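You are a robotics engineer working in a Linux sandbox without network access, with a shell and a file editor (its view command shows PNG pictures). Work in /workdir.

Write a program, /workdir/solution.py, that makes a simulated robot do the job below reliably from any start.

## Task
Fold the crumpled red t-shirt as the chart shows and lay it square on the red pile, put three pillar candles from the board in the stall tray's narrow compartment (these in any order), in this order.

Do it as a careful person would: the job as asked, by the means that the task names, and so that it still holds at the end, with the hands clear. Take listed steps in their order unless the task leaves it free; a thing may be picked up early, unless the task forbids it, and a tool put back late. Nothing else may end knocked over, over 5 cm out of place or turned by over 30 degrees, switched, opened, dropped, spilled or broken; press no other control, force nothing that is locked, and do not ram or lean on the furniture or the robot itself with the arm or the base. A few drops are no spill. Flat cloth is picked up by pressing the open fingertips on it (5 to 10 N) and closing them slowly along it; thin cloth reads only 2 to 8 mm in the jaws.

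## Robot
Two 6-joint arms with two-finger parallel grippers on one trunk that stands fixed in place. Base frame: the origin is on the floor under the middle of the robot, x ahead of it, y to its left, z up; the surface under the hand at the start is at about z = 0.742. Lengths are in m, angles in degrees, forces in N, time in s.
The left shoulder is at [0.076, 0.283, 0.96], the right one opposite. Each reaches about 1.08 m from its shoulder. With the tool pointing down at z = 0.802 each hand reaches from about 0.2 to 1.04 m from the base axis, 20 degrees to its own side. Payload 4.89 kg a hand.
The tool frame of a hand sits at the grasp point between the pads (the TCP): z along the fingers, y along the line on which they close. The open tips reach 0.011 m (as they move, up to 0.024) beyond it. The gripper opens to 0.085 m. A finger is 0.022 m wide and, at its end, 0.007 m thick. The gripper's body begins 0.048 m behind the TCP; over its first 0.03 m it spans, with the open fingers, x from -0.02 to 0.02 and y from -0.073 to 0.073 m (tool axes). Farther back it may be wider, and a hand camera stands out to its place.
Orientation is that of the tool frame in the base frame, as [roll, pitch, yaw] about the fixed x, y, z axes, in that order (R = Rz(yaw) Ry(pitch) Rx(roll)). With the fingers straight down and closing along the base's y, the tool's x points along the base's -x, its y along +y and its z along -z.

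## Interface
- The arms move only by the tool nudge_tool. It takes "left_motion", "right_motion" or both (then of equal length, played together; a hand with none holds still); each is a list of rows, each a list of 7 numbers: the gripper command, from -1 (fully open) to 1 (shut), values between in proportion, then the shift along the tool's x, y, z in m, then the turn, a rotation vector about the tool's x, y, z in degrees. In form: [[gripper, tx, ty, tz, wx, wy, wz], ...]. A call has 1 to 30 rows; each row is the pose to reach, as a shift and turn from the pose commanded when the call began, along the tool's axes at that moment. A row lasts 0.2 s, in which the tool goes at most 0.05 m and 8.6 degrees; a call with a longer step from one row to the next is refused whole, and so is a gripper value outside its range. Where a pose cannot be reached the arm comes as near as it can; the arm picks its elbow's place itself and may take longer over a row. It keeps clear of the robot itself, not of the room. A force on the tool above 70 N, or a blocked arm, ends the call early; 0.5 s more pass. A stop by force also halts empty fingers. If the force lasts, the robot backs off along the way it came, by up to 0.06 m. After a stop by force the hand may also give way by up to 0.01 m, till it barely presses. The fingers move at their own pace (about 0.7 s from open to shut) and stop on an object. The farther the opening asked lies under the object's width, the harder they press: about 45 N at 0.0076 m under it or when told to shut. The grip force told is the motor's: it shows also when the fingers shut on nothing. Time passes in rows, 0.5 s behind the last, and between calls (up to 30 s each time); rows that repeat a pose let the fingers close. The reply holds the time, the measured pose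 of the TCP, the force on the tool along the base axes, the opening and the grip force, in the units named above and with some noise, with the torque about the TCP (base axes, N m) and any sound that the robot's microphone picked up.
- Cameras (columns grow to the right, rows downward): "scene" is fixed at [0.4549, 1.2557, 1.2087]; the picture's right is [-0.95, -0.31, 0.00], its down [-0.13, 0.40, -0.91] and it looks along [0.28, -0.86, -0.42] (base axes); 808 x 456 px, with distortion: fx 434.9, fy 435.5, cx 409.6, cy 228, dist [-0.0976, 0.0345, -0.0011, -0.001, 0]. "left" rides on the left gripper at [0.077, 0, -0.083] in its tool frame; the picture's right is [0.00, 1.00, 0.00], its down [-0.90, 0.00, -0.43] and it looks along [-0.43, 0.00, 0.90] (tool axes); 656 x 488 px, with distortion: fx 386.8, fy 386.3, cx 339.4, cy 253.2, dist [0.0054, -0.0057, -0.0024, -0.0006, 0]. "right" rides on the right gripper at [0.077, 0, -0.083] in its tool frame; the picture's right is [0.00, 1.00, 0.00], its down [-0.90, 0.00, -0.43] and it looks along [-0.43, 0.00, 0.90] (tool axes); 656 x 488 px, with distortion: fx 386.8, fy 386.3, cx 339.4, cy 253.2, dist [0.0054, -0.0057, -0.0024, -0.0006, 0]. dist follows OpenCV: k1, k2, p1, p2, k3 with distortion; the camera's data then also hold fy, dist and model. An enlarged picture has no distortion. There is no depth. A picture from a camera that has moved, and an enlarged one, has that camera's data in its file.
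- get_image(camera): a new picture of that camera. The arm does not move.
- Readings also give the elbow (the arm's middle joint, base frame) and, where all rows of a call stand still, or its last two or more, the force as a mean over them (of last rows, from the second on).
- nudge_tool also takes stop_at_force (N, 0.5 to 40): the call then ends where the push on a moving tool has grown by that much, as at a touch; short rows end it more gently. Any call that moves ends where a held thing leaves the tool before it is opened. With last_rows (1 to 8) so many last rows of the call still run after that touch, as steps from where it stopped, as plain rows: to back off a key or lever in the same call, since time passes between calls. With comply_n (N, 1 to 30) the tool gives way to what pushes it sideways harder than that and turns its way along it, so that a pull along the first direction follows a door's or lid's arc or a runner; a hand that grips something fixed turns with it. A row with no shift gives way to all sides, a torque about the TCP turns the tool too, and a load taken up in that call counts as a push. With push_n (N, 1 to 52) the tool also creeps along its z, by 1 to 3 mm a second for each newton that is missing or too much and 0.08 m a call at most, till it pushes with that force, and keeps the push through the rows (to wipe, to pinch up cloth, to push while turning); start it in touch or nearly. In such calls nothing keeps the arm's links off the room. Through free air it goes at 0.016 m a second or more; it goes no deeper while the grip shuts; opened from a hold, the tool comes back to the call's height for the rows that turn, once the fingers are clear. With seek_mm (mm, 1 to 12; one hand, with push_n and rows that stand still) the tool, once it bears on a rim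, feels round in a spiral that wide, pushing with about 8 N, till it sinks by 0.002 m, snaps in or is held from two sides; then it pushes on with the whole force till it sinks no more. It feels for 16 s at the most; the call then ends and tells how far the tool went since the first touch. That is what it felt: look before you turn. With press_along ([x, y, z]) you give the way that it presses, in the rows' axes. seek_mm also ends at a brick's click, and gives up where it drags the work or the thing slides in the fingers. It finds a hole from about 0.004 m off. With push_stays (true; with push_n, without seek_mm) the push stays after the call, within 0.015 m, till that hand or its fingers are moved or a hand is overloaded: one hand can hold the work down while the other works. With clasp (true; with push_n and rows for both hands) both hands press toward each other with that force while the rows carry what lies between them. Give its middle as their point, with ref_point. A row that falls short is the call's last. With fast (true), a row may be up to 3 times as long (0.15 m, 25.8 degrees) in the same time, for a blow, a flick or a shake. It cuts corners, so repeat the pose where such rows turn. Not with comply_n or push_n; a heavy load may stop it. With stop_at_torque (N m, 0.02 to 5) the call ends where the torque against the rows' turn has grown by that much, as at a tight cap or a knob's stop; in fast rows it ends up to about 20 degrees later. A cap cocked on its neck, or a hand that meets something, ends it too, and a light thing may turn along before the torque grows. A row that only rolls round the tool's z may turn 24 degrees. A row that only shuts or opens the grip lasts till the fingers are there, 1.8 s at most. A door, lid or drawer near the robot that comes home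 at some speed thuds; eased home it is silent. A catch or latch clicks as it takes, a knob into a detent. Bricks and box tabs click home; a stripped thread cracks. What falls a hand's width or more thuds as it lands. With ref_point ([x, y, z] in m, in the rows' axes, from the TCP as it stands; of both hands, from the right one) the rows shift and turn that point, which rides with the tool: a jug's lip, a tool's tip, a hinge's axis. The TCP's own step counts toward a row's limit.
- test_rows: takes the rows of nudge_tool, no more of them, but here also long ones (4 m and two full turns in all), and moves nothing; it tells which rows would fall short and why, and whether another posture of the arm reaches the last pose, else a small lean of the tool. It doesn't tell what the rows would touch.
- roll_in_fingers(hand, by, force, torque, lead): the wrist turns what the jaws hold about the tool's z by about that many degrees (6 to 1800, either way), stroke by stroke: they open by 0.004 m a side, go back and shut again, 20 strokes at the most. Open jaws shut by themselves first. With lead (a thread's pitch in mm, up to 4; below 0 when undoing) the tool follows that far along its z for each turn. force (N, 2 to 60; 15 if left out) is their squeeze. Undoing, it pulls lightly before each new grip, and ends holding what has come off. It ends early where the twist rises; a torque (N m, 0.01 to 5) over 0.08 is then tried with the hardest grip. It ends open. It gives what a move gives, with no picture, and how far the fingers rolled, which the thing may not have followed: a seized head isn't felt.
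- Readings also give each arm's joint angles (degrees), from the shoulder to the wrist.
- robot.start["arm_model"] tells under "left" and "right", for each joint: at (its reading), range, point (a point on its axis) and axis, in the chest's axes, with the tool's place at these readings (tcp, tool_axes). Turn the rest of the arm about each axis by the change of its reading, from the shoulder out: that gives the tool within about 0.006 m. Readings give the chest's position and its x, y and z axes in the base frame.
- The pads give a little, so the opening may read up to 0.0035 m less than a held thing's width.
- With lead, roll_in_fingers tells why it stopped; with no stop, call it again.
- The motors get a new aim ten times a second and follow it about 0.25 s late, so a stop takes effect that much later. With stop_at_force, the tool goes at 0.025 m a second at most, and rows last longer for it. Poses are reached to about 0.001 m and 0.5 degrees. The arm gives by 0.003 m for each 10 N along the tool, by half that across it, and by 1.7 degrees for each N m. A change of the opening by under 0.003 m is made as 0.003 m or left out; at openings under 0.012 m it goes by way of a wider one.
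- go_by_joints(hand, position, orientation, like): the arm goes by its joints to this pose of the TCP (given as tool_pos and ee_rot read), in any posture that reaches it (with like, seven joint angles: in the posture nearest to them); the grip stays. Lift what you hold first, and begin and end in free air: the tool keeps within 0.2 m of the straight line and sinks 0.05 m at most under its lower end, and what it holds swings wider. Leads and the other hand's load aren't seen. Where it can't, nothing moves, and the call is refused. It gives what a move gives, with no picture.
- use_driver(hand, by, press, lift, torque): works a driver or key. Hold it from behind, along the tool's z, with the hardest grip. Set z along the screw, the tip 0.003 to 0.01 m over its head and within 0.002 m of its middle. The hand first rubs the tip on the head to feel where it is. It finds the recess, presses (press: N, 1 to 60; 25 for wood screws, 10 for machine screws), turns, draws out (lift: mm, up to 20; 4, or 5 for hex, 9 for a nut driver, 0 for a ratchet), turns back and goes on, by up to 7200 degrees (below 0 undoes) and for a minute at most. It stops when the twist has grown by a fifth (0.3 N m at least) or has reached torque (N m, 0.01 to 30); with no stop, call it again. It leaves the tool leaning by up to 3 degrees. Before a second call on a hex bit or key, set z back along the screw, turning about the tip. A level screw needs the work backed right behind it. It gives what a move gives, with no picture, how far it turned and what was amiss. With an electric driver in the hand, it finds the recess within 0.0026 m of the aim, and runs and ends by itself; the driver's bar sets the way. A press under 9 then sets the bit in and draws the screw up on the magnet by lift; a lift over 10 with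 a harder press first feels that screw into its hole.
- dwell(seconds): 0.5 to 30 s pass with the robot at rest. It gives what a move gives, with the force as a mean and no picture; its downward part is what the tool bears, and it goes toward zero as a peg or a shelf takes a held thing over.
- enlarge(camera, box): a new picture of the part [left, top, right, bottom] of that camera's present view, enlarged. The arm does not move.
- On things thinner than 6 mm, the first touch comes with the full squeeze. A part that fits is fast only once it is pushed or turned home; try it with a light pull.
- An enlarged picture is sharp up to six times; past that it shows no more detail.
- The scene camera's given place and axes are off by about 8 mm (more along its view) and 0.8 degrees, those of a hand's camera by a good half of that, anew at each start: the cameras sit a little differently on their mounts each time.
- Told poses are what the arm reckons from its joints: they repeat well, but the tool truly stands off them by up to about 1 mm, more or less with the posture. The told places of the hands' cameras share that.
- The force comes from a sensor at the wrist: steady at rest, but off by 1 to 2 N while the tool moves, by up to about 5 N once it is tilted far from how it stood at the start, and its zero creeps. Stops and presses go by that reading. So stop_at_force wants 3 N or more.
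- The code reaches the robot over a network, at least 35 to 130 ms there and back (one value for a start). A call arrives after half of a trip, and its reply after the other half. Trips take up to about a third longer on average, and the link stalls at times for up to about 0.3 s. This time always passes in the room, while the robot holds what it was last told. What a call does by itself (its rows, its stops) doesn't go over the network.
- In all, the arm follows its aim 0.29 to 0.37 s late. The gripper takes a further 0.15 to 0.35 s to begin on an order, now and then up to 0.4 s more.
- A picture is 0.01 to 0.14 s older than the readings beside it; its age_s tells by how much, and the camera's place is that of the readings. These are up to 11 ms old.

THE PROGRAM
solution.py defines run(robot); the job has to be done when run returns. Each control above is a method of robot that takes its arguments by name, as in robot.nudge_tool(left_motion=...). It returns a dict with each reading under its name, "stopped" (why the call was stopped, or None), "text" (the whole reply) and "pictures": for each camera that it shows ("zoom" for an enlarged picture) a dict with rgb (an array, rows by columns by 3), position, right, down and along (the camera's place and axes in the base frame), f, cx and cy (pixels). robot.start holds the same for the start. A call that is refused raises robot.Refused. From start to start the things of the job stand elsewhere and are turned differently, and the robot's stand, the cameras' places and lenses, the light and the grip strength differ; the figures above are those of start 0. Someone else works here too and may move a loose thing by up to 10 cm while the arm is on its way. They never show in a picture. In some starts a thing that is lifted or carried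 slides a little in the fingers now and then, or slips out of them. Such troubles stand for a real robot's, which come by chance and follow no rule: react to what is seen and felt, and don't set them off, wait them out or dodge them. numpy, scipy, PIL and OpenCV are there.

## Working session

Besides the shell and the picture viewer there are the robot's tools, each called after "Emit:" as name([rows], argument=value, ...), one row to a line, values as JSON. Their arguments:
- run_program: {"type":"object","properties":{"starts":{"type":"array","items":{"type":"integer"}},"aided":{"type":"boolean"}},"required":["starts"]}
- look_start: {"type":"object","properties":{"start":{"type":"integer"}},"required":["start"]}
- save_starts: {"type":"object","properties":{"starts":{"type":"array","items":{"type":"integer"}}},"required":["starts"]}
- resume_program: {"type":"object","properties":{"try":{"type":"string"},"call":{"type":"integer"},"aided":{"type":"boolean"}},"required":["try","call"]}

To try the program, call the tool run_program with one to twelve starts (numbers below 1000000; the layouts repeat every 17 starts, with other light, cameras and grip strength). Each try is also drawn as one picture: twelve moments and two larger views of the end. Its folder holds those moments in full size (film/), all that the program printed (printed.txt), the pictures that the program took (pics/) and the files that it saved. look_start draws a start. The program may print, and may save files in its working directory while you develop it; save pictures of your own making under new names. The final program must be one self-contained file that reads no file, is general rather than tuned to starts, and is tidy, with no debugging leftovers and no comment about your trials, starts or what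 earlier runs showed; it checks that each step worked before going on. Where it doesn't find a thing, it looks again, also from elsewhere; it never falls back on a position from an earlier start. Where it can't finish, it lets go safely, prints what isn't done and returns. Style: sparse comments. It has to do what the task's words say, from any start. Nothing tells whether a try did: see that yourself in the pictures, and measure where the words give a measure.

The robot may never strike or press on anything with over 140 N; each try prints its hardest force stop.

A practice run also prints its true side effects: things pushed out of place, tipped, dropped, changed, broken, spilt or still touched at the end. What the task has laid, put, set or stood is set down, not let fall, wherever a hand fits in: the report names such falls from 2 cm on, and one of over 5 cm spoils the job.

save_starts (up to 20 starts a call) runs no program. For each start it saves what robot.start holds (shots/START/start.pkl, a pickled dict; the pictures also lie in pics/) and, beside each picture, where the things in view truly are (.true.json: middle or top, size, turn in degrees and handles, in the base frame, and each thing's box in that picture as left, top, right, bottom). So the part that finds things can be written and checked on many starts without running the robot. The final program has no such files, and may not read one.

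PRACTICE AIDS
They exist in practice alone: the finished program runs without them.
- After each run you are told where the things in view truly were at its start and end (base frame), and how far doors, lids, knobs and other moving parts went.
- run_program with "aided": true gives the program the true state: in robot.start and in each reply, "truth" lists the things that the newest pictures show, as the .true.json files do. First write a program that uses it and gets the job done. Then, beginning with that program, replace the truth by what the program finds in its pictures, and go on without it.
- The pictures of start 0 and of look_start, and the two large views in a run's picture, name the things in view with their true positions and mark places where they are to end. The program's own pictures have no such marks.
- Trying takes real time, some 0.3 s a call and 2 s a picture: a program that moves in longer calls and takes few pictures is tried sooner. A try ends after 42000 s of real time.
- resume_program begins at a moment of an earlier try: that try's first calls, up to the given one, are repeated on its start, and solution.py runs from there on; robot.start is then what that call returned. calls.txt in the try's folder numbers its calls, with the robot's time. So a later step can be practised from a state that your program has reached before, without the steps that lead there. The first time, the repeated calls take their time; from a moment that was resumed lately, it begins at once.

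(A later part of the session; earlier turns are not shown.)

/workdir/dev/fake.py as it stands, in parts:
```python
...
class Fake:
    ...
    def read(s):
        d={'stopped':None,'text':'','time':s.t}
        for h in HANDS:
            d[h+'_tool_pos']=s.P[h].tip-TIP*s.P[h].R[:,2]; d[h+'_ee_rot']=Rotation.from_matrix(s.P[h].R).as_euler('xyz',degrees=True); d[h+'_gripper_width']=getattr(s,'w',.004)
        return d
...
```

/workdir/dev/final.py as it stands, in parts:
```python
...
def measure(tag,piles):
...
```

Emit:
run_program(starts=[358,359,360,361,362,364,365,367,369,370,372,374])

```text
start 358: the program ran to its end; ended at 828 s after 299 calls; force stops 0; side effects: none; picture: runs/082_start358/film.png
truly, at the start (base frame, m): red t-shirt middle [0.905, -0.288, 0.77], its own corners (two of the hem, then the upper outer ends) [[0.886, -0.367, 0.749], [0.795, -0.22, 0.749], [0.925, -0.222, 0.748], [0.92, -0.308, 0.748]], the middle of its top edge [0.926, -0.219, 0.749], 19% lying open; pillar candle middle [0.529, -0.227, 0.79], turned 27.0 degrees; stall tray's narrow compartment top [0.476, 0.395, 0.749], turned -85.0 degrees; pillar candle middle [0.562, -0.291, 0.79], turned 27.0 degrees; pillar candle middle [0.595, -0.355, 0.79], turned 27.0 degrees; board middle [0.566, -0.3, 0.748], turned 27.0 degrees; plastic tray middle [0.887, -0.303, 0.761], turned -85.0 degrees
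truly, at the end (base frame, m): red t-shirt middle [0.645, 0.4, 0.803], its own corners (two of the hem, then the upper outer ends) [[0.769, 0.479, 0.798], [0.773, 0.345, 0.801], [0.68, 0.46, 0.805], [0.684, 0.401, 0.796]], the middle of its top edge [0.755, 0.382, 0.802], 27% lying open; pillar candle middle [0.472, 0.468, 0.787], turned 95.0 degrees; pillar candle middle [0.474, 0.395, 0.787], turned 9.0 degrees; pillar candle middle [0.476, 0.32, 0.787], turned 118.0 degrees; folded red t-shirt middle [0.649, 0.4, 0.78], turned -87.0 degrees; stall tray middle [0.619, 0.399, 0.754], turned -88.0 degrees; folded red t-shirt middle [0.657, 0.403, 0.759], turned -89.0 degrees
The shirt lies folded on the pile and three candles stand in the narrow compartment.

start 359: the program ran to its end; ended at 462 s after 175 calls; force stops 0; side effects: none; picture: runs/082_start359/film.png
truly, at the start (base frame, m): red t-shirt middle [1.002, -0.556, 0.767], its own corners (two of the hem, then the upper outer ends) [[0.974, -0.632, 0.745], [0.901, -0.475, 0.745], [1.03, -0.492, 0.745], [1.014, -0.577, 0.745]], the middle of its top edge [1.031, -0.49, 0.746], 19% lying open; pillar candle middle [0.642, -0.544, 0.786], turned 157.0 degrees; stall tray's narrow compartment top [0.738, 0.235, 0.746], turned -102.0 degrees; pillar candle middle [0.699, -0.412, 0.786], turned 157.0 degrees; pillar candle middle [0.67, -0.478, 0.786], turned 157.0 degrees; board middle [0.674, -0.469, 0.744], turned 157.0 degrees
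truly, at the end (base frame, m): red t-shirt middle [0.9, 0.196, 0.8], its own corners (two of the hem, then the upper outer ends) [[1.04, 0.203, 0.797], [1.026, 0.155, 0.791], [0.942, 0.239, 0.796], [0.921, 0.158, 0.8]], the middle of its top edge [0.998, 0.166, 0.814], 26% lying open; pillar candle middle [0.761, 0.306, 0.783], turned -91.0 degrees; stall tray's narrow compartment top [0.739, 0.233, 0.746], turned -103.0 degrees; pillar candle middle [0.739, 0.23, 0.783], turned 157.0 degrees; pillar candle middle [0.723, 0.157, 0.783], turned -136.0 degrees; folded red t-shirt middle [0.905, 0.194, 0.777], turned -101.0 degrees; stall tray middle [0.879, 0.201, 0.751], turned -103.0 degrees; folded red t-shirt middle [0.915, 0.195, 0.756], turned -103.0 degrees
The shirt lies folded on the pile and three candles stand in the narrow compartment.

start 360: the program ran to its end; ended at 430 s after 168 calls; force stops 0; side effects: none; picture: runs/082_start360/film.png
truly, at the start (base frame, m): red t-shirt middle [0.814, -0.251, 0.758], its own corners (two of the hem, then the upper outer ends) [[0.799, -0.33, 0.737], [0.701, -0.188, 0.737], [0.83, -0.183, 0.737], [0.829, -0.269, 0.736]], the middle of its top edge [0.832, -0.18, 0.737], 19% lying open; pillar candle middle [0.458, -0.192, 0.778], turned 88.0 degrees; stall tray's narrow compartment top [0.419, 0.458, 0.737], turned -89.0 degrees; pillar candle middle [0.529, -0.194, 0.778], turned 88.0 degrees; pillar candle middle [0.386, -0.19, 0.778], turned 88.0 degrees; plastic tray middle [0.796, -0.266, 0.749], turned -82.0 degrees; board middle [0.468, -0.192, 0.736], turned 88.0 degrees
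truly, at the end (base frame, m): red t-shirt middle [0.589, 0.452, 0.792], its own corners (two of the hem, then the upper outer ends) [[0.706, 0.506, 0.786], [0.703, 0.41, 0.784], [0.625, 0.42, 0.794], [0.622, 0.422, 0.797]], the middle of its top edge [0.698, 0.453, 0.793], 26% lying open; pillar candle middle [0.418, 0.529, 0.775], turned 88.0 degrees; pillar candle middle [0.42, 0.455, 0.775], turned 178.0 degrees; pillar candle middle [0.42, 0.381, 0.775], turned 178.0 degrees; folded red t-shirt middle [0.594, 0.455, 0.769], turned -89.0 degrees; folded red t-shirt middle [0.601, 0.458, 0.748], turned -91.0 degrees; stall tray middle [0.563, 0.456, 0.742], turned -90.0 degrees
The shirt lies folded on the pile and three candles stand in the narrow compartment.

start 361: the program ran to its end; ended at 426 s after 167 calls; force stops 0; side effects: none; picture: runs/082_start361/film.png
truly, at the start (base frame, m): red t-shirt middle [0.913, -0.346, 0.758], its own corners (two of the hem, then the upper outer ends) [[0.895, -0.425, 0.736], [0.802, -0.28, 0.737], [0.932, -0.279, 0.736], [0.928, -0.365, 0.736]], the middle of its top edge [0.933, -0.277, 0.737], 19% lying open; pillar candle middle [0.593, -0.265, 0.778], turned 118.0 degrees; stall tray's narrow compartment top [0.686, 0.415, 0.737], turned -109.0 degrees; pillar candle middle [0.656, -0.231, 0.778], turned 118.0 degrees; pillar candle middle [0.53, -0.299, 0.778], turned 118.0 degrees; board middle [0.602, -0.26, 0.736], turned 118.0 degrees; plastic tray middle [0.895, -0.361, 0.749], turned -84.0 degrees
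truly, at the end (base frame, m): red t-shirt middle [0.848, 0.354, 0.791], its own corners (two of the hem, then the upper outer ends) [[0.969, 0.363, 0.789], [0.941, 0.258, 0.785], [0.908, 0.383, 0.788], [0.887, 0.301, 0.791]], the middle of its top edge [0.942, 0.306, 0.796], 26% lying open; pillar candle middle [0.712, 0.482, 0.775], turned 96.0 degrees; stall tray's narrow compartment top [0.685, 0.413, 0.737], turned -110.0 degrees; pillar candle middle [0.686, 0.412, 0.775], turned 169.0 degrees; pillar candle middle [0.659, 0.342, 0.775], turned -174.0 degrees; folded red t-shirt middle [0.849, 0.352, 0.768], turned -110.0 degrees; stall tray middle [0.82, 0.363, 0.742], turned -110.0 degrees; folded red t-shirt middle [0.854, 0.343, 0.747], turned -111.0 degrees
The shirt lies folded on the pile and three candles stand in the narrow compartment.

start 362: the program ran to its end; ended at 505 s after 179 calls; force stops 0; side effects: none; picture: runs/082_start362/film.png
truly, at the start (base frame, m): red t-shirt middle [0.721, -0.372, 0.775], its own corners (two of the hem, then the upper outer ends) [[0.654, -0.418, 0.754], [0.685, -0.248, 0.754], [0.78, -0.336, 0.753], [0.719, -0.396, 0.753]], the middle of its top edge [0.783, -0.335, 0.754], 19% lying open; pillar candle middle [0.501, -0.076, 0.795], turned 95.0 degrees; stall tray's narrow compartment top [0.994, 0.524, 0.754], turned -141.0 degrees; pillar candle middle [0.573, -0.07, 0.795], turned 95.0 degrees; pillar candle middle [0.429, -0.083, 0.795], turned 95.0 degrees; plastic tray middle [0.697, -0.371, 0.766], turned -127.0 degrees; board middle [0.511, -0.076, 0.753], turned 95.0 degrees
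truly, at the end (base frame, m): red t-shirt middle [1.096, 0.39, 0.809], its own corners (two of the hem, then the upper outer ends) [[1.212, 0.343, 0.808], [1.128, 0.268, 0.802], [1.137, 0.367, 0.808], [1.127, 0.328, 0.805]], the middle of its top edge [1.145, 0.298, 0.811], 27% lying open; pillar candle middle [1.049, 0.57, 0.792], turned -130.0 degrees; stall tray's narrow compartment top [0.99, 0.524, 0.754], turned -142.0 degrees; pillar candle middle [0.987, 0.524, 0.792], turned 118.0 degrees; pillar candle middle [0.929, 0.477, 0.792], turned 140.0 degrees; tealight leaflet middle [0.553, -0.827, 1.261], turned -133.0 degrees; folded red t-shirt middle [1.098, 0.386, 0.785], turned -141.0 degrees; stall tray middle [1.079, 0.41, 0.759], turned -142.0 degrees
The shirt lies folded on the pile and three candles stand in the narrow compartment.

start 364: the program ran to its end; ended at 439 s after 167 calls; force stops 0; side effects: none; picture: runs/082_start364/film.png
truly, at the start (base frame, m): red t-shirt middle [0.88, -0.308, 0.767], its own corners (two of the hem, then the upper outer ends) [[0.866, -0.387, 0.745], [0.767, -0.246, 0.745], [0.897, -0.24, 0.745], [0.896, -0.326, 0.745]], the middle of its top edge [0.898, -0.238, 0.746], 19% lying open; pillar candle middle [0.56, -0.333, 0.786], turned 42.0 degrees; stall tray's narrow compartment top [0.376, 0.299, 0.746], turned -81.0 degrees; pillar candle middle [0.511, -0.28, 0.786], turned 42.0 degrees; pillar candle middle [0.463, -0.227, 0.786], turned 42.0 degrees; board middle [0.518, -0.288, 0.744], turned 42.0 degrees; folded red t-shirt middle [0.549, 0.326, 0.777], turned -80.0 degrees; folded red t-shirt middle [0.556, 0.33, 0.756], turned -82.0 degrees; folding chart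 middle [0.992, 0.092, 0.873], turned -81.0 degrees; stall tray middle [0.518, 0.322, 0.751], turned -81.0 degrees
truly, at the end (base frame, m): red t-shirt middle [0.551, 0.318, 0.8], its own corners (two of the hem, then the upper outer ends) [[0.663, 0.381, 0.794], [0.679, 0.255, 0.791], [0.609, 0.355, 0.797], [0.622, 0.3, 0.806]], the middle of its top edge [0.657, 0.325, 0.8], 27% lying open; pillar candle middle [0.369, 0.37, 0.783], turned 88.0 degrees; stall tray's narrow compartment top [0.377, 0.295, 0.746], turned -82.0 degrees; pillar candle middle [0.378, 0.297, 0.783], turned -2.0 degrees; pillar candle middle [0.388, 0.222, 0.783], turned 132.0 degrees; folded red t-shirt middle [0.551, 0.32, 0.777], turned -81.0 degrees; stall tray middle [0.52, 0.316, 0.751], turned -82.0 degrees; folded red t-shirt middle [0.556, 0.323, 0.756], turned -82.0 degrees
The shirt lies folded on the pile and three candles stand in the narrow compartment.

start 365: the program ran to its end; ended at 680 s after 221 calls; force stops 0; side effects: none; picture: runs/082_start365/film.png
truly, at the start (base frame, m): red t-shirt middle [0.823, 0.08, 0.765], its own corners (two of the hem, then the upper outer ends) [[0.794, 0.004, 0.744], [0.724, 0.162, 0.744], [0.852, 0.143, 0.743], [0.835, 0.058, 0.743]], the middle of its top edge [0.854, 0.145, 0.744], 19% lying open; pillar candle middle [0.576, 0.126, 0.785], turned -56.0 degrees; stall tray's narrow compartment top [0.473, 0.814, 0.744], turned -98.0 degrees; pillar candle middle [0.456, 0.046, 0.785], turned -56.0 degrees; pillar candle middle [0.516, 0.086, 0.785], turned -56.0 degrees; board middle [0.508, 0.08, 0.743], turned -56.0 degrees; folded red t-shirt middle [0.647, 0.79, 0.775], turned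 -97.0 degrees; stall tray middle [0.616, 0.795, 0.749], turned -98.0 degrees; folded red t-shirt middle [0.653, 0.787, 0.755], turned -98.0 degrees; plastic tray middle [0.803, 0.068, 0.756], turned -93.0 degrees
truly, at the end (base frame, m): red t-shirt middle [0.634, 0.782, 0.797], its own corners (two of the hem, then the upper outer ends) [[0.744, 0.779, 0.796], [0.751, 0.735, 0.799], [0.707, 0.747, 0.796], [0.699, 0.746, 0.807]], the middle of its top edge [0.738, 0.753, 0.794], 27% lying open; pillar candle middle [0.484, 0.889, 0.782], turned -56.0 degrees; pillar candle middle [0.473, 0.815, 0.782], turned -10.0 degrees; pillar candle middle [0.461, 0.742, 0.782], turned 34.0 degrees; folded red t-shirt middle [0.645, 0.794, 0.775], turned -96.0 degrees; stall tray middle [0.615, 0.794, 0.749], turned -99.0 degrees; folded red t-shirt middle [0.651, 0.789, 0.755], turned -98.0 degrees
The shirt lies folded on the pile and three candles stand in the narrow compartment.

start 367: the program ran to its end; ended at 402 s after 163 calls; force stops 0; side effects: none; picture: runs/082_start367/film.png
truly, at the start (base frame, m): red t-shirt middle [0.746, -0.428, 0.772], its own corners (two of the hem, then the upper outer ends) [[0.682, -0.476, 0.751], [0.705, -0.305, 0.751], [0.804, -0.389, 0.751], [0.745, -0.452, 0.751]], the middle of its top edge [0.807, -0.388, 0.751], 19% lying open; pillar candle middle [0.411, -0.237, 0.792], turned 119.0 degrees; stall tray's narrow compartment top [0.831, 0.452, 0.752], turned -139.0 degrees; pillar candle middle [0.537, -0.167, 0.792], turned 119.0 degrees; pillar candle middle [0.474, -0.202, 0.792], turned 119.0 degrees; plastic tray middle [0.723, -0.427, 0.764], turned -125.0 degrees; tealight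 leaflet middle [0.706, -0.908, 1.258], turned -121.0 degrees; board middle [0.483, -0.197, 0.75], turned 119.0 degrees
truly, at the end (base frame, m): red t-shirt middle [0.934, 0.318, 0.805], its own corners (two of the hem, then the upper outer ends) [[1.044, 0.255, 0.801], [0.986, 0.192, 0.8], [1.006, 0.303, 0.808], [0.925, 0.248, 0.809]], the middle of its top edge [0.993, 0.23, 0.815], 26% lying open; pillar candle middle [0.884, 0.5, 0.789], turned 96.0 degrees; stall tray's narrow compartment top [0.83, 0.453, 0.752], turned -140.0 degrees; pillar candle middle [0.829, 0.454, 0.789], turned 141.0 degrees; pillar candle middle [0.772, 0.404, 0.789], turned 164.0 degrees; folded red t-shirt middle [0.941, 0.318, 0.783], turned -140.0 degrees; stall tray middle [0.922, 0.342, 0.757], turned -140.0 degrees; folded red t-shirt middle [0.946, 0.313, 0.762], turned -141.0 degrees
The shirt lies folded on the pile and three candles stand in the narrow compartment.

start 369: the program ran to its end; ended at 398 s after 150 calls; force stops 0; side effects: none; picture: runs/082_start369/film.png
truly, at the start (base frame, m): red t-shirt middle [0.735, -0.347, 0.771], its own corners (two of the hem, then the upper outer ends) [[0.695, -0.417, 0.75], [0.648, -0.251, 0.75], [0.772, -0.288, 0.749], [0.744, -0.369, 0.749]], the middle of its top edge [0.774, -0.286, 0.75], 19% lying open; pillar candle middle [0.435, -0.25, 0.791], turned 76.0 degrees; stall tray's narrow compartment top [0.468, 0.497, 0.75], turned -106.0 degrees; pillar candle middle [0.366, -0.233, 0.791], turned 76.0 degrees; pillar candle middle [0.296, -0.215, 0.791], turned 76.0 degrees; plastic tray middle [0.713, -0.355, 0.762], turned -101.0 degrees; board middle [0.375, -0.235,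 0.749], turned 76.0 degrees; tealight leaflet middle [0.833, -0.812, 1.257], turned -101.0 degrees
truly, at the end (base frame, m): red t-shirt middle [0.626, 0.448, 0.806], its own corners (two of the hem, then the upper outer ends) [[0.759, 0.464, 0.795], [0.723, 0.392, 0.802], [0.673, 0.479, 0.805], [0.673, 0.408, 0.803]], the middle of its top edge [0.736, 0.406, 0.797], 25% lying open; pillar candle middle [0.487, 0.567, 0.788], turned 144.0 degrees; stall tray's narrow compartment top [0.468, 0.497, 0.75], turned -106.0 degrees; pillar candle middle [0.468, 0.497, 0.788], turned 166.0 degrees; pillar candle middle [0.447, 0.426, 0.788], turned 143.0 degrees; folded red t-shirt middle [0.636, 0.449, 0.781], turned -105.0 degrees; stall tray middle [0.607, 0.458, 0.755], turned -106.0 degrees; folded red t-shirt middle [0.642, 0.446, 0.761], turned -106.0 degrees
The shirt lies folded on the pile and three candles stand in the narrow compartment.

start 370: the program ran to its end; ended at 470 s after 175 calls; force stops 0; side effects: none; picture: runs/082_start370/film.png
truly, at the start (base frame, m): red t-shirt middle [0.799, -0.321, 0.776], its own corners (two of the hem, then the upper outer ends) [[0.776, -0.399, 0.755], [0.693, -0.248, 0.755], [0.822, -0.256, 0.754], [0.813, -0.341, 0.754]], the middle of its top edge [0.823, -0.253, 0.755], 19% lying open; pillar candle middle [0.506, -0.338, 0.796], turned 178.0 degrees; stall tray's narrow compartment top [0.41, 0.364, 0.755], turned -70.0 degrees; pillar candle middle [0.509, -0.266, 0.796], turned 178.0 degrees; pillar candle middle [0.512, -0.194, 0.796], turned 178.0 degrees; board middle [0.51, -0.256, 0.754], turned 178.0 degrees
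truly, at the end (base frame, m): red t-shirt middle [0.568, 0.412, 0.81], its own corners (two of the hem, then the upper outer ends) [[0.669, 0.491, 0.802], [0.704, 0.389, 0.804], [0.586, 0.478, 0.813], [0.624, 0.41, 0.802]], the middle of its top edge [0.676, 0.447, 0.807], 26% lying open; pillar candle middle [0.383, 0.432, 0.793], turned 177.0 degrees; stall tray's narrow compartment top [0.409, 0.362, 0.755], turned -71.0 degrees; pillar candle middle [0.406, 0.361, 0.793], turned -160.0 degrees; pillar candle middle [0.431, 0.293, 0.793], turned -70.0 degrees; folded red t-shirt middle [0.574, 0.42, 0.786], turned -70.0 degrees; stall tray middle [0.545, 0.41, 0.76], turned -71.0 degrees; folded red t-shirt middle [0.581, 0.428, 0.766], turned -71.0 degrees
The shirt lies folded on the pile and three candles stand in the narrow compartment.

start 372: the program ran to its end; ended at 415 s after 144 calls; force stops 0; side effects: none; picture: runs/082_start372/film.png
truly, at the start (base frame, m): red t-shirt middle [1.001, -0.58, 0.776], its own corners (two of the hem, then the upper outer ends) [[0.966, -0.653, 0.754], [0.908, -0.491, 0.754], [1.034, -0.519, 0.754], [1.011, -0.602, 0.754]], the middle of its top edge [1.036, -0.517, 0.755], 19% lying open; pillar candle middle [0.705, -0.519, 0.795], turned -168.0 degrees; stall tray's narrow compartment top [0.712, 0.231, 0.755], turned -110.0 degrees; pillar candle middle [0.691, -0.448, 0.795], turned -168.0 degrees; pillar candle middle [0.676, -0.378, 0.795], turned -168.0 degrees; board middle [0.689, -0.438, 0.753], turned -168.0 degrees; folded red t-shirt middle [0.877, 0.171, 0.786], turned -109.0 degrees; stall tray middle [0.847, 0.182, 0.76], turned -110.0 degrees
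truly, at the end (base frame, m): red t-shirt middle [0.871, 0.174, 0.809], its own corners (two of the hem, then the upper outer ends) [[0.992, 0.165, 0.805], [0.955, 0.081, 0.813], [0.939, 0.191, 0.814], [0.906, 0.135, 0.802]], the middle of its top edge [0.978, 0.153, 0.808], 26% lying open; pillar candle middle [0.735, 0.301, 0.792], turned -56.0 degrees; pillar candle middle [0.709, 0.231, 0.792], turned -34.0 degrees; pillar candle middle [0.686, 0.162, 0.792], turned -101.0 degrees; folded red t-shirt middle [0.877, 0.171, 0.786], turned -109.0 degrees; stall tray middle [0.847, 0.182, 0.76], turned -110.0 degrees; folded red t-shirt middle [0.882, 0.163, 0.765], turned -111.0 degrees
The shirt lies folded on the pile and three candles stand in the narrow compartment.

start 374: the program ran to its end; ended at 660 s after 213 calls; force stops 0; side effects: none; picture: runs/082_start374/film.png
truly, at the start (base frame, m): red t-shirt middle [0.846, -0.015, 0.77], its own corners (two of the hem, then the upper outer ends) [[0.81, -0.088, 0.749], [0.754, 0.076, 0.749], [0.88, 0.045, 0.749], [0.856, -0.037, 0.749]], the middle of its top edge [0.882, 0.048, 0.749], 19% lying open; pillar candle middle [0.541, 0.056, 0.79], turned -43.0 degrees; stall tray's narrow compartment top [0.689, 0.737, 0.75], turned -102.0 degrees; pillar candle middle [0.59, 0.108, 0.79], turned -43.0 degrees; pillar candle middle [0.639, 0.161, 0.79], turned -43.0 degrees; board middle [0.583, 0.101, 0.748], turned -43.0 degrees; plastic tray middle [0.825, -0.025, 0.762], turned -98.0 degrees
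truly, at the end (base frame, m): red t-shirt middle [0.851, 0.694, 0.804], its own corners (two of the hem, then the upper outer ends) [[0.968, 0.692, 0.8], [0.955, 0.647, 0.809], [0.919, 0.689, 0.805], [0.919, 0.66, 0.821]], the middle of its top edge [0.957, 0.664, 0.811], 27% lying open; pillar candle middle [0.699, 0.809, 0.787], turned 92.0 degrees; stall tray's narrow compartment top [0.687, 0.738, 0.75], turned -103.0 degrees; pillar candle middle [0.683, 0.737, 0.787], turned 2.0 degrees; pillar candle middle [0.668, 0.666, 0.787], turned 25.0 degrees; folded red t-shirt middle [0.857, 0.701, 0.781], turned -101.0 degrees; stall tray middle [0.827, 0.707, 0.755], turned -103.0 degrees; folded red t-shirt middle [0.866, 0.702, 0.76], turned -103.0 degrees
The shirt lies folded on the pile and three candles stand in the narrow compartment.
```

```bash
cd /workdir; md5sum solution.py solution_082.py; rm -rf src_bak_082; cp -r src src_bak_082; cat > /tmp/f82.py <<'EOF'
exec(open('/workdir/dev/final.py').read())
measure('082',{358:(.649,.4,.78,-87,.645,.4,.803),359:(.905,.194,.777,-101,.9,.196,.8),360:(.594,.455,.769,-89,.589,.452,.792),361:(.849,.352,.768,-110,.848,.354,.791),362:(1.098,.386,.785,-141,1.096,.39,.809),364:(.551,.32,.777,-81,.551,.318,.8),365:(.645,.794,.775,-96,.634,.782,.797),367:(.941,.318,.783,-140,.934,.318,.805),369:(.636,.449,.781,-105,.626,.448,.806),370:(.574,.42,.786,-70,.568,.412,.81),372:(.877,.171,.786,-109,.871,.174,.809),374:(.857,.701,.781,-101,.851,.694,.804)})
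EOF
python3 /tmp/f82.py
```

```text
7c9391ed1ea72dc1f0c30242bdda99fa  solution.py
7c9391ed1ea72dc1f0c30242bdda99fa  solution_082.py
358 body [237 201] overall [242 219] turn -1.0 past pile edges far/near/left/right [-1  1 -1  5] out of body 10 true middle off [-4  0] over pile 13
359 body [242 193] overall [252 201] turn -1.5 past pile edges far/near/left/right [ 7  2 -9 -4] out of body 8 true middle off [-5  1] over pile 13
360 body [231 201] overall [240 215] turn -0.8 past pile edges far/near/left/right [-4  1 -4  4] out of body 9 true middle off [-5 -3] over pile 13
361 body [232 198] overall [239 218] turn 0.1 past pile edges far/near/left/right [-5  0  2  1] out of body 12 true middle off [-2  2] over pile 13
362 body [234 213] overall [243 224] turn 0.8 past pile edges far/near/left/right [-9  7  3  7] out of body 8 true middle off [-4  1] over pile 14
364 body [235 203] overall [243 225] turn -2.6 past pile edges far/near/left/right [-2  0 -1 11] out of body 11 true middle off [ 0 -2] over pile 13
365 body [231 204] overall [245 218] turn -0.7 past pile edges far/near/left/right [ -7   9 -13  16] out of body 11 true middle off [-10 -13] over pile 12
367 body [231 196] overall [243 215] turn 0.0 past pile edges far/near/left/right [ -4   3 -11  11] out of body 12 true middle off [-4 -5] over pile 12
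369 body [230 194] overall [241 205] turn -2.3 past pile edges far/near/left/right [-7  6 -9 -2] out of body 8 true middle off [-9 -4] over pile 15
370 body [230 199] overall [243 212] turn -1.5 past pile edges far/near/left/right [-5  7 -8  5] out of body 11 true middle off [-8 -5] over pile 14
372 body [230 202] overall [241 212] turn -0.9 past pile edges far/near/left/right [-12   8  -2  -1] out of body 8 true middle off [-7  1] over pile 13
374 body [234 204] overall [248 220] turn -3.9 past pile edges far/near/left/right [ -3  10 -13  21] out of body 11 true middle off [-5 -8] over pile 13
```

View /tmp/a.png

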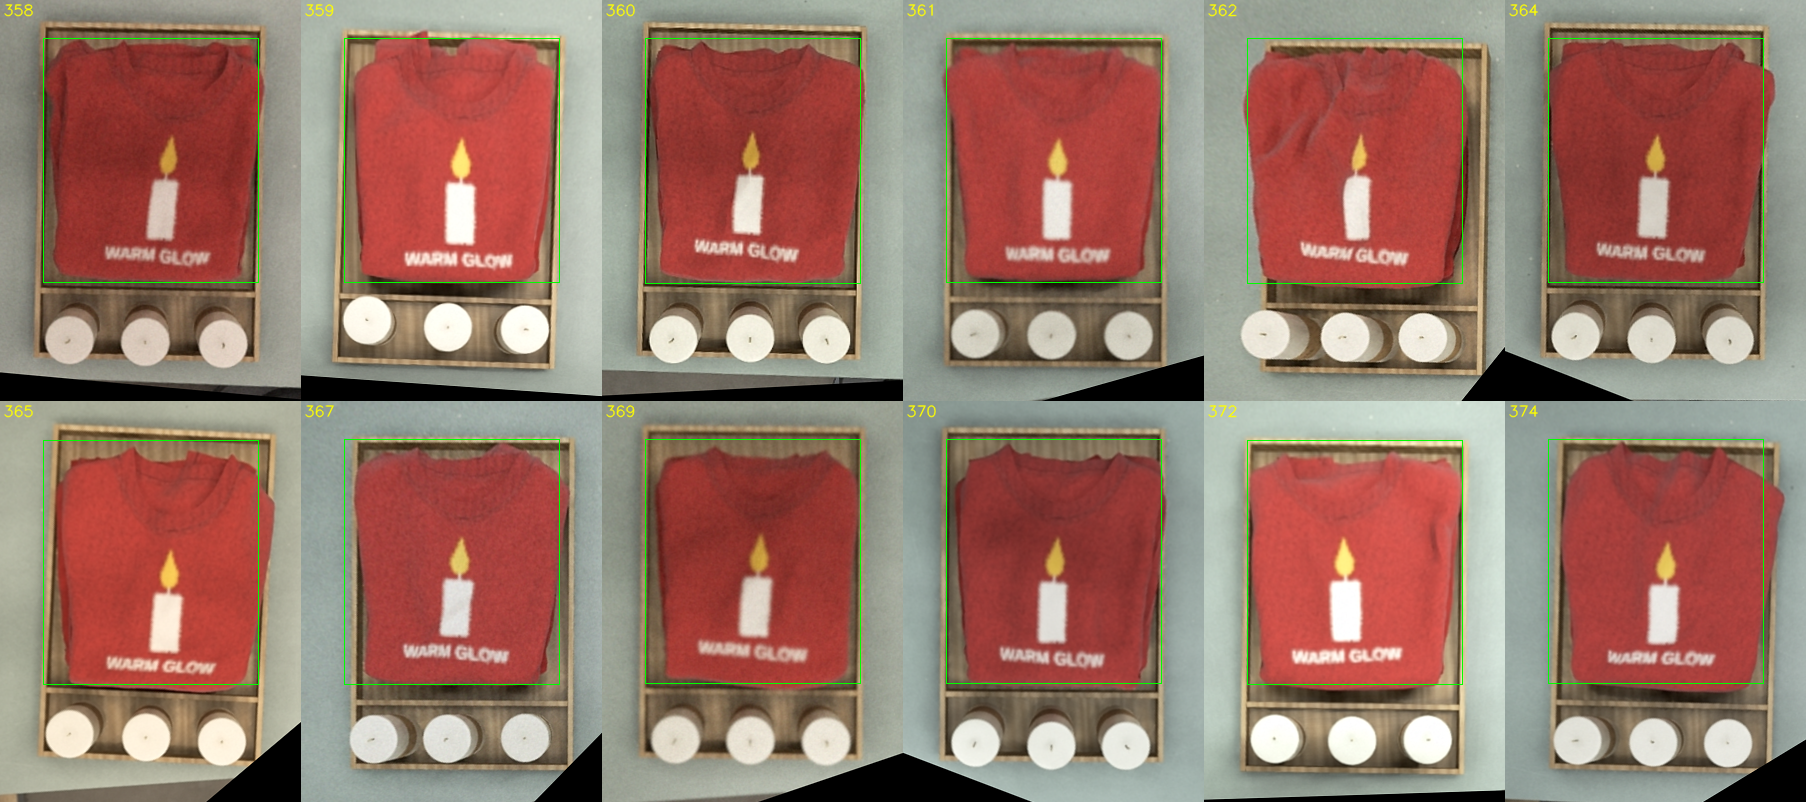

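```bash
cd /workdir; sed -i 's/^Z={/Z={358:.78,359:.777,360:.769,361:.768,362:.785,364:.777,365:.775,367:.783,369:.781,370:.786,372:.786,374:.781,/' dev/packs.py; python3 dev/packs.py 082; grep -c dwell runs/082_*/calls.txt | grep -v ":0"; ls runs/082_start362/film
```

```text
358 25 341 fault 2 out 9 size [241 211] ridge 52 at [ 0 -2] turn -1.8 near -117 print [-43   7] [-42   7]
358 44 723 fault -3 out 10 size [238 218] ridge 23 at [0 0] turn 0.6 near -118 print [-52 -10] [-52 -11]
359 25 351 fault -4 out 7 size [250 203] ridge 16 at [-2  1] turn 0.9 near -125 print [-60 -10] [-62 -10]
360 23 324 fault -4 out 9 size [241 215] ridge 16 at [-1 -2] turn 1.2 near -119 print [-47   7] [-49   4]
361 22 312 fault -1 out 12 size [236 216] ridge 19 at [0 3] turn 1.6 near -116 print [-52  -4] [-52  -2]
362 23 327 fault 9 out 17 size [240 238] ridge 27 at [-5  4] turn 1.7 near -121 print [-47  -9] [-51  -6]
364 23 317 fault -1 out 12 size [240 224] ridge 16 at [ 0 -2] turn -0.7 near -118 print [-51   4] [-51   3]
365 28 522 fault 0 out 13 size [241 224] ridge 21 at [ -6 -10] turn -0.3 near -124 print [-56  -4] [-63 -13]
367 23 298 fault -1 out 12 size [243 213] ridge 12 at [ 1 -7] turn 1.5 near -119 print [-49   3] [-49  -5]
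369 21 303 fault -5 out 8 size [240 205] ridge 20 at [-6  0] turn -0.3 near -123 print [-42  -2] [-49  -2]
370 25 353 fault -1 out 12 size [242 212] ridge 18 at [-1 -3] turn 0.0 near -120 print [-49   5] [-50   1]
372 20 316 fault -5 out 8 size [239 213] ridge 16 at [-5  2] turn 0.7 near -122 print [-44   9] [-50  10]
374 29 521 fault 3 out 16 size [245 230] ridge 20 at [-3 -2] turn -0.2 near -122 print [-51  -4] [-54  -6]
00_0s.png
01_32s.png
02_58s.png
03_83s.png
04_106s.png
05_145s.png
06_180s.png
07_232s.png
08_277s.png
09_354s.png
10_421s.png
11_505s.png
```

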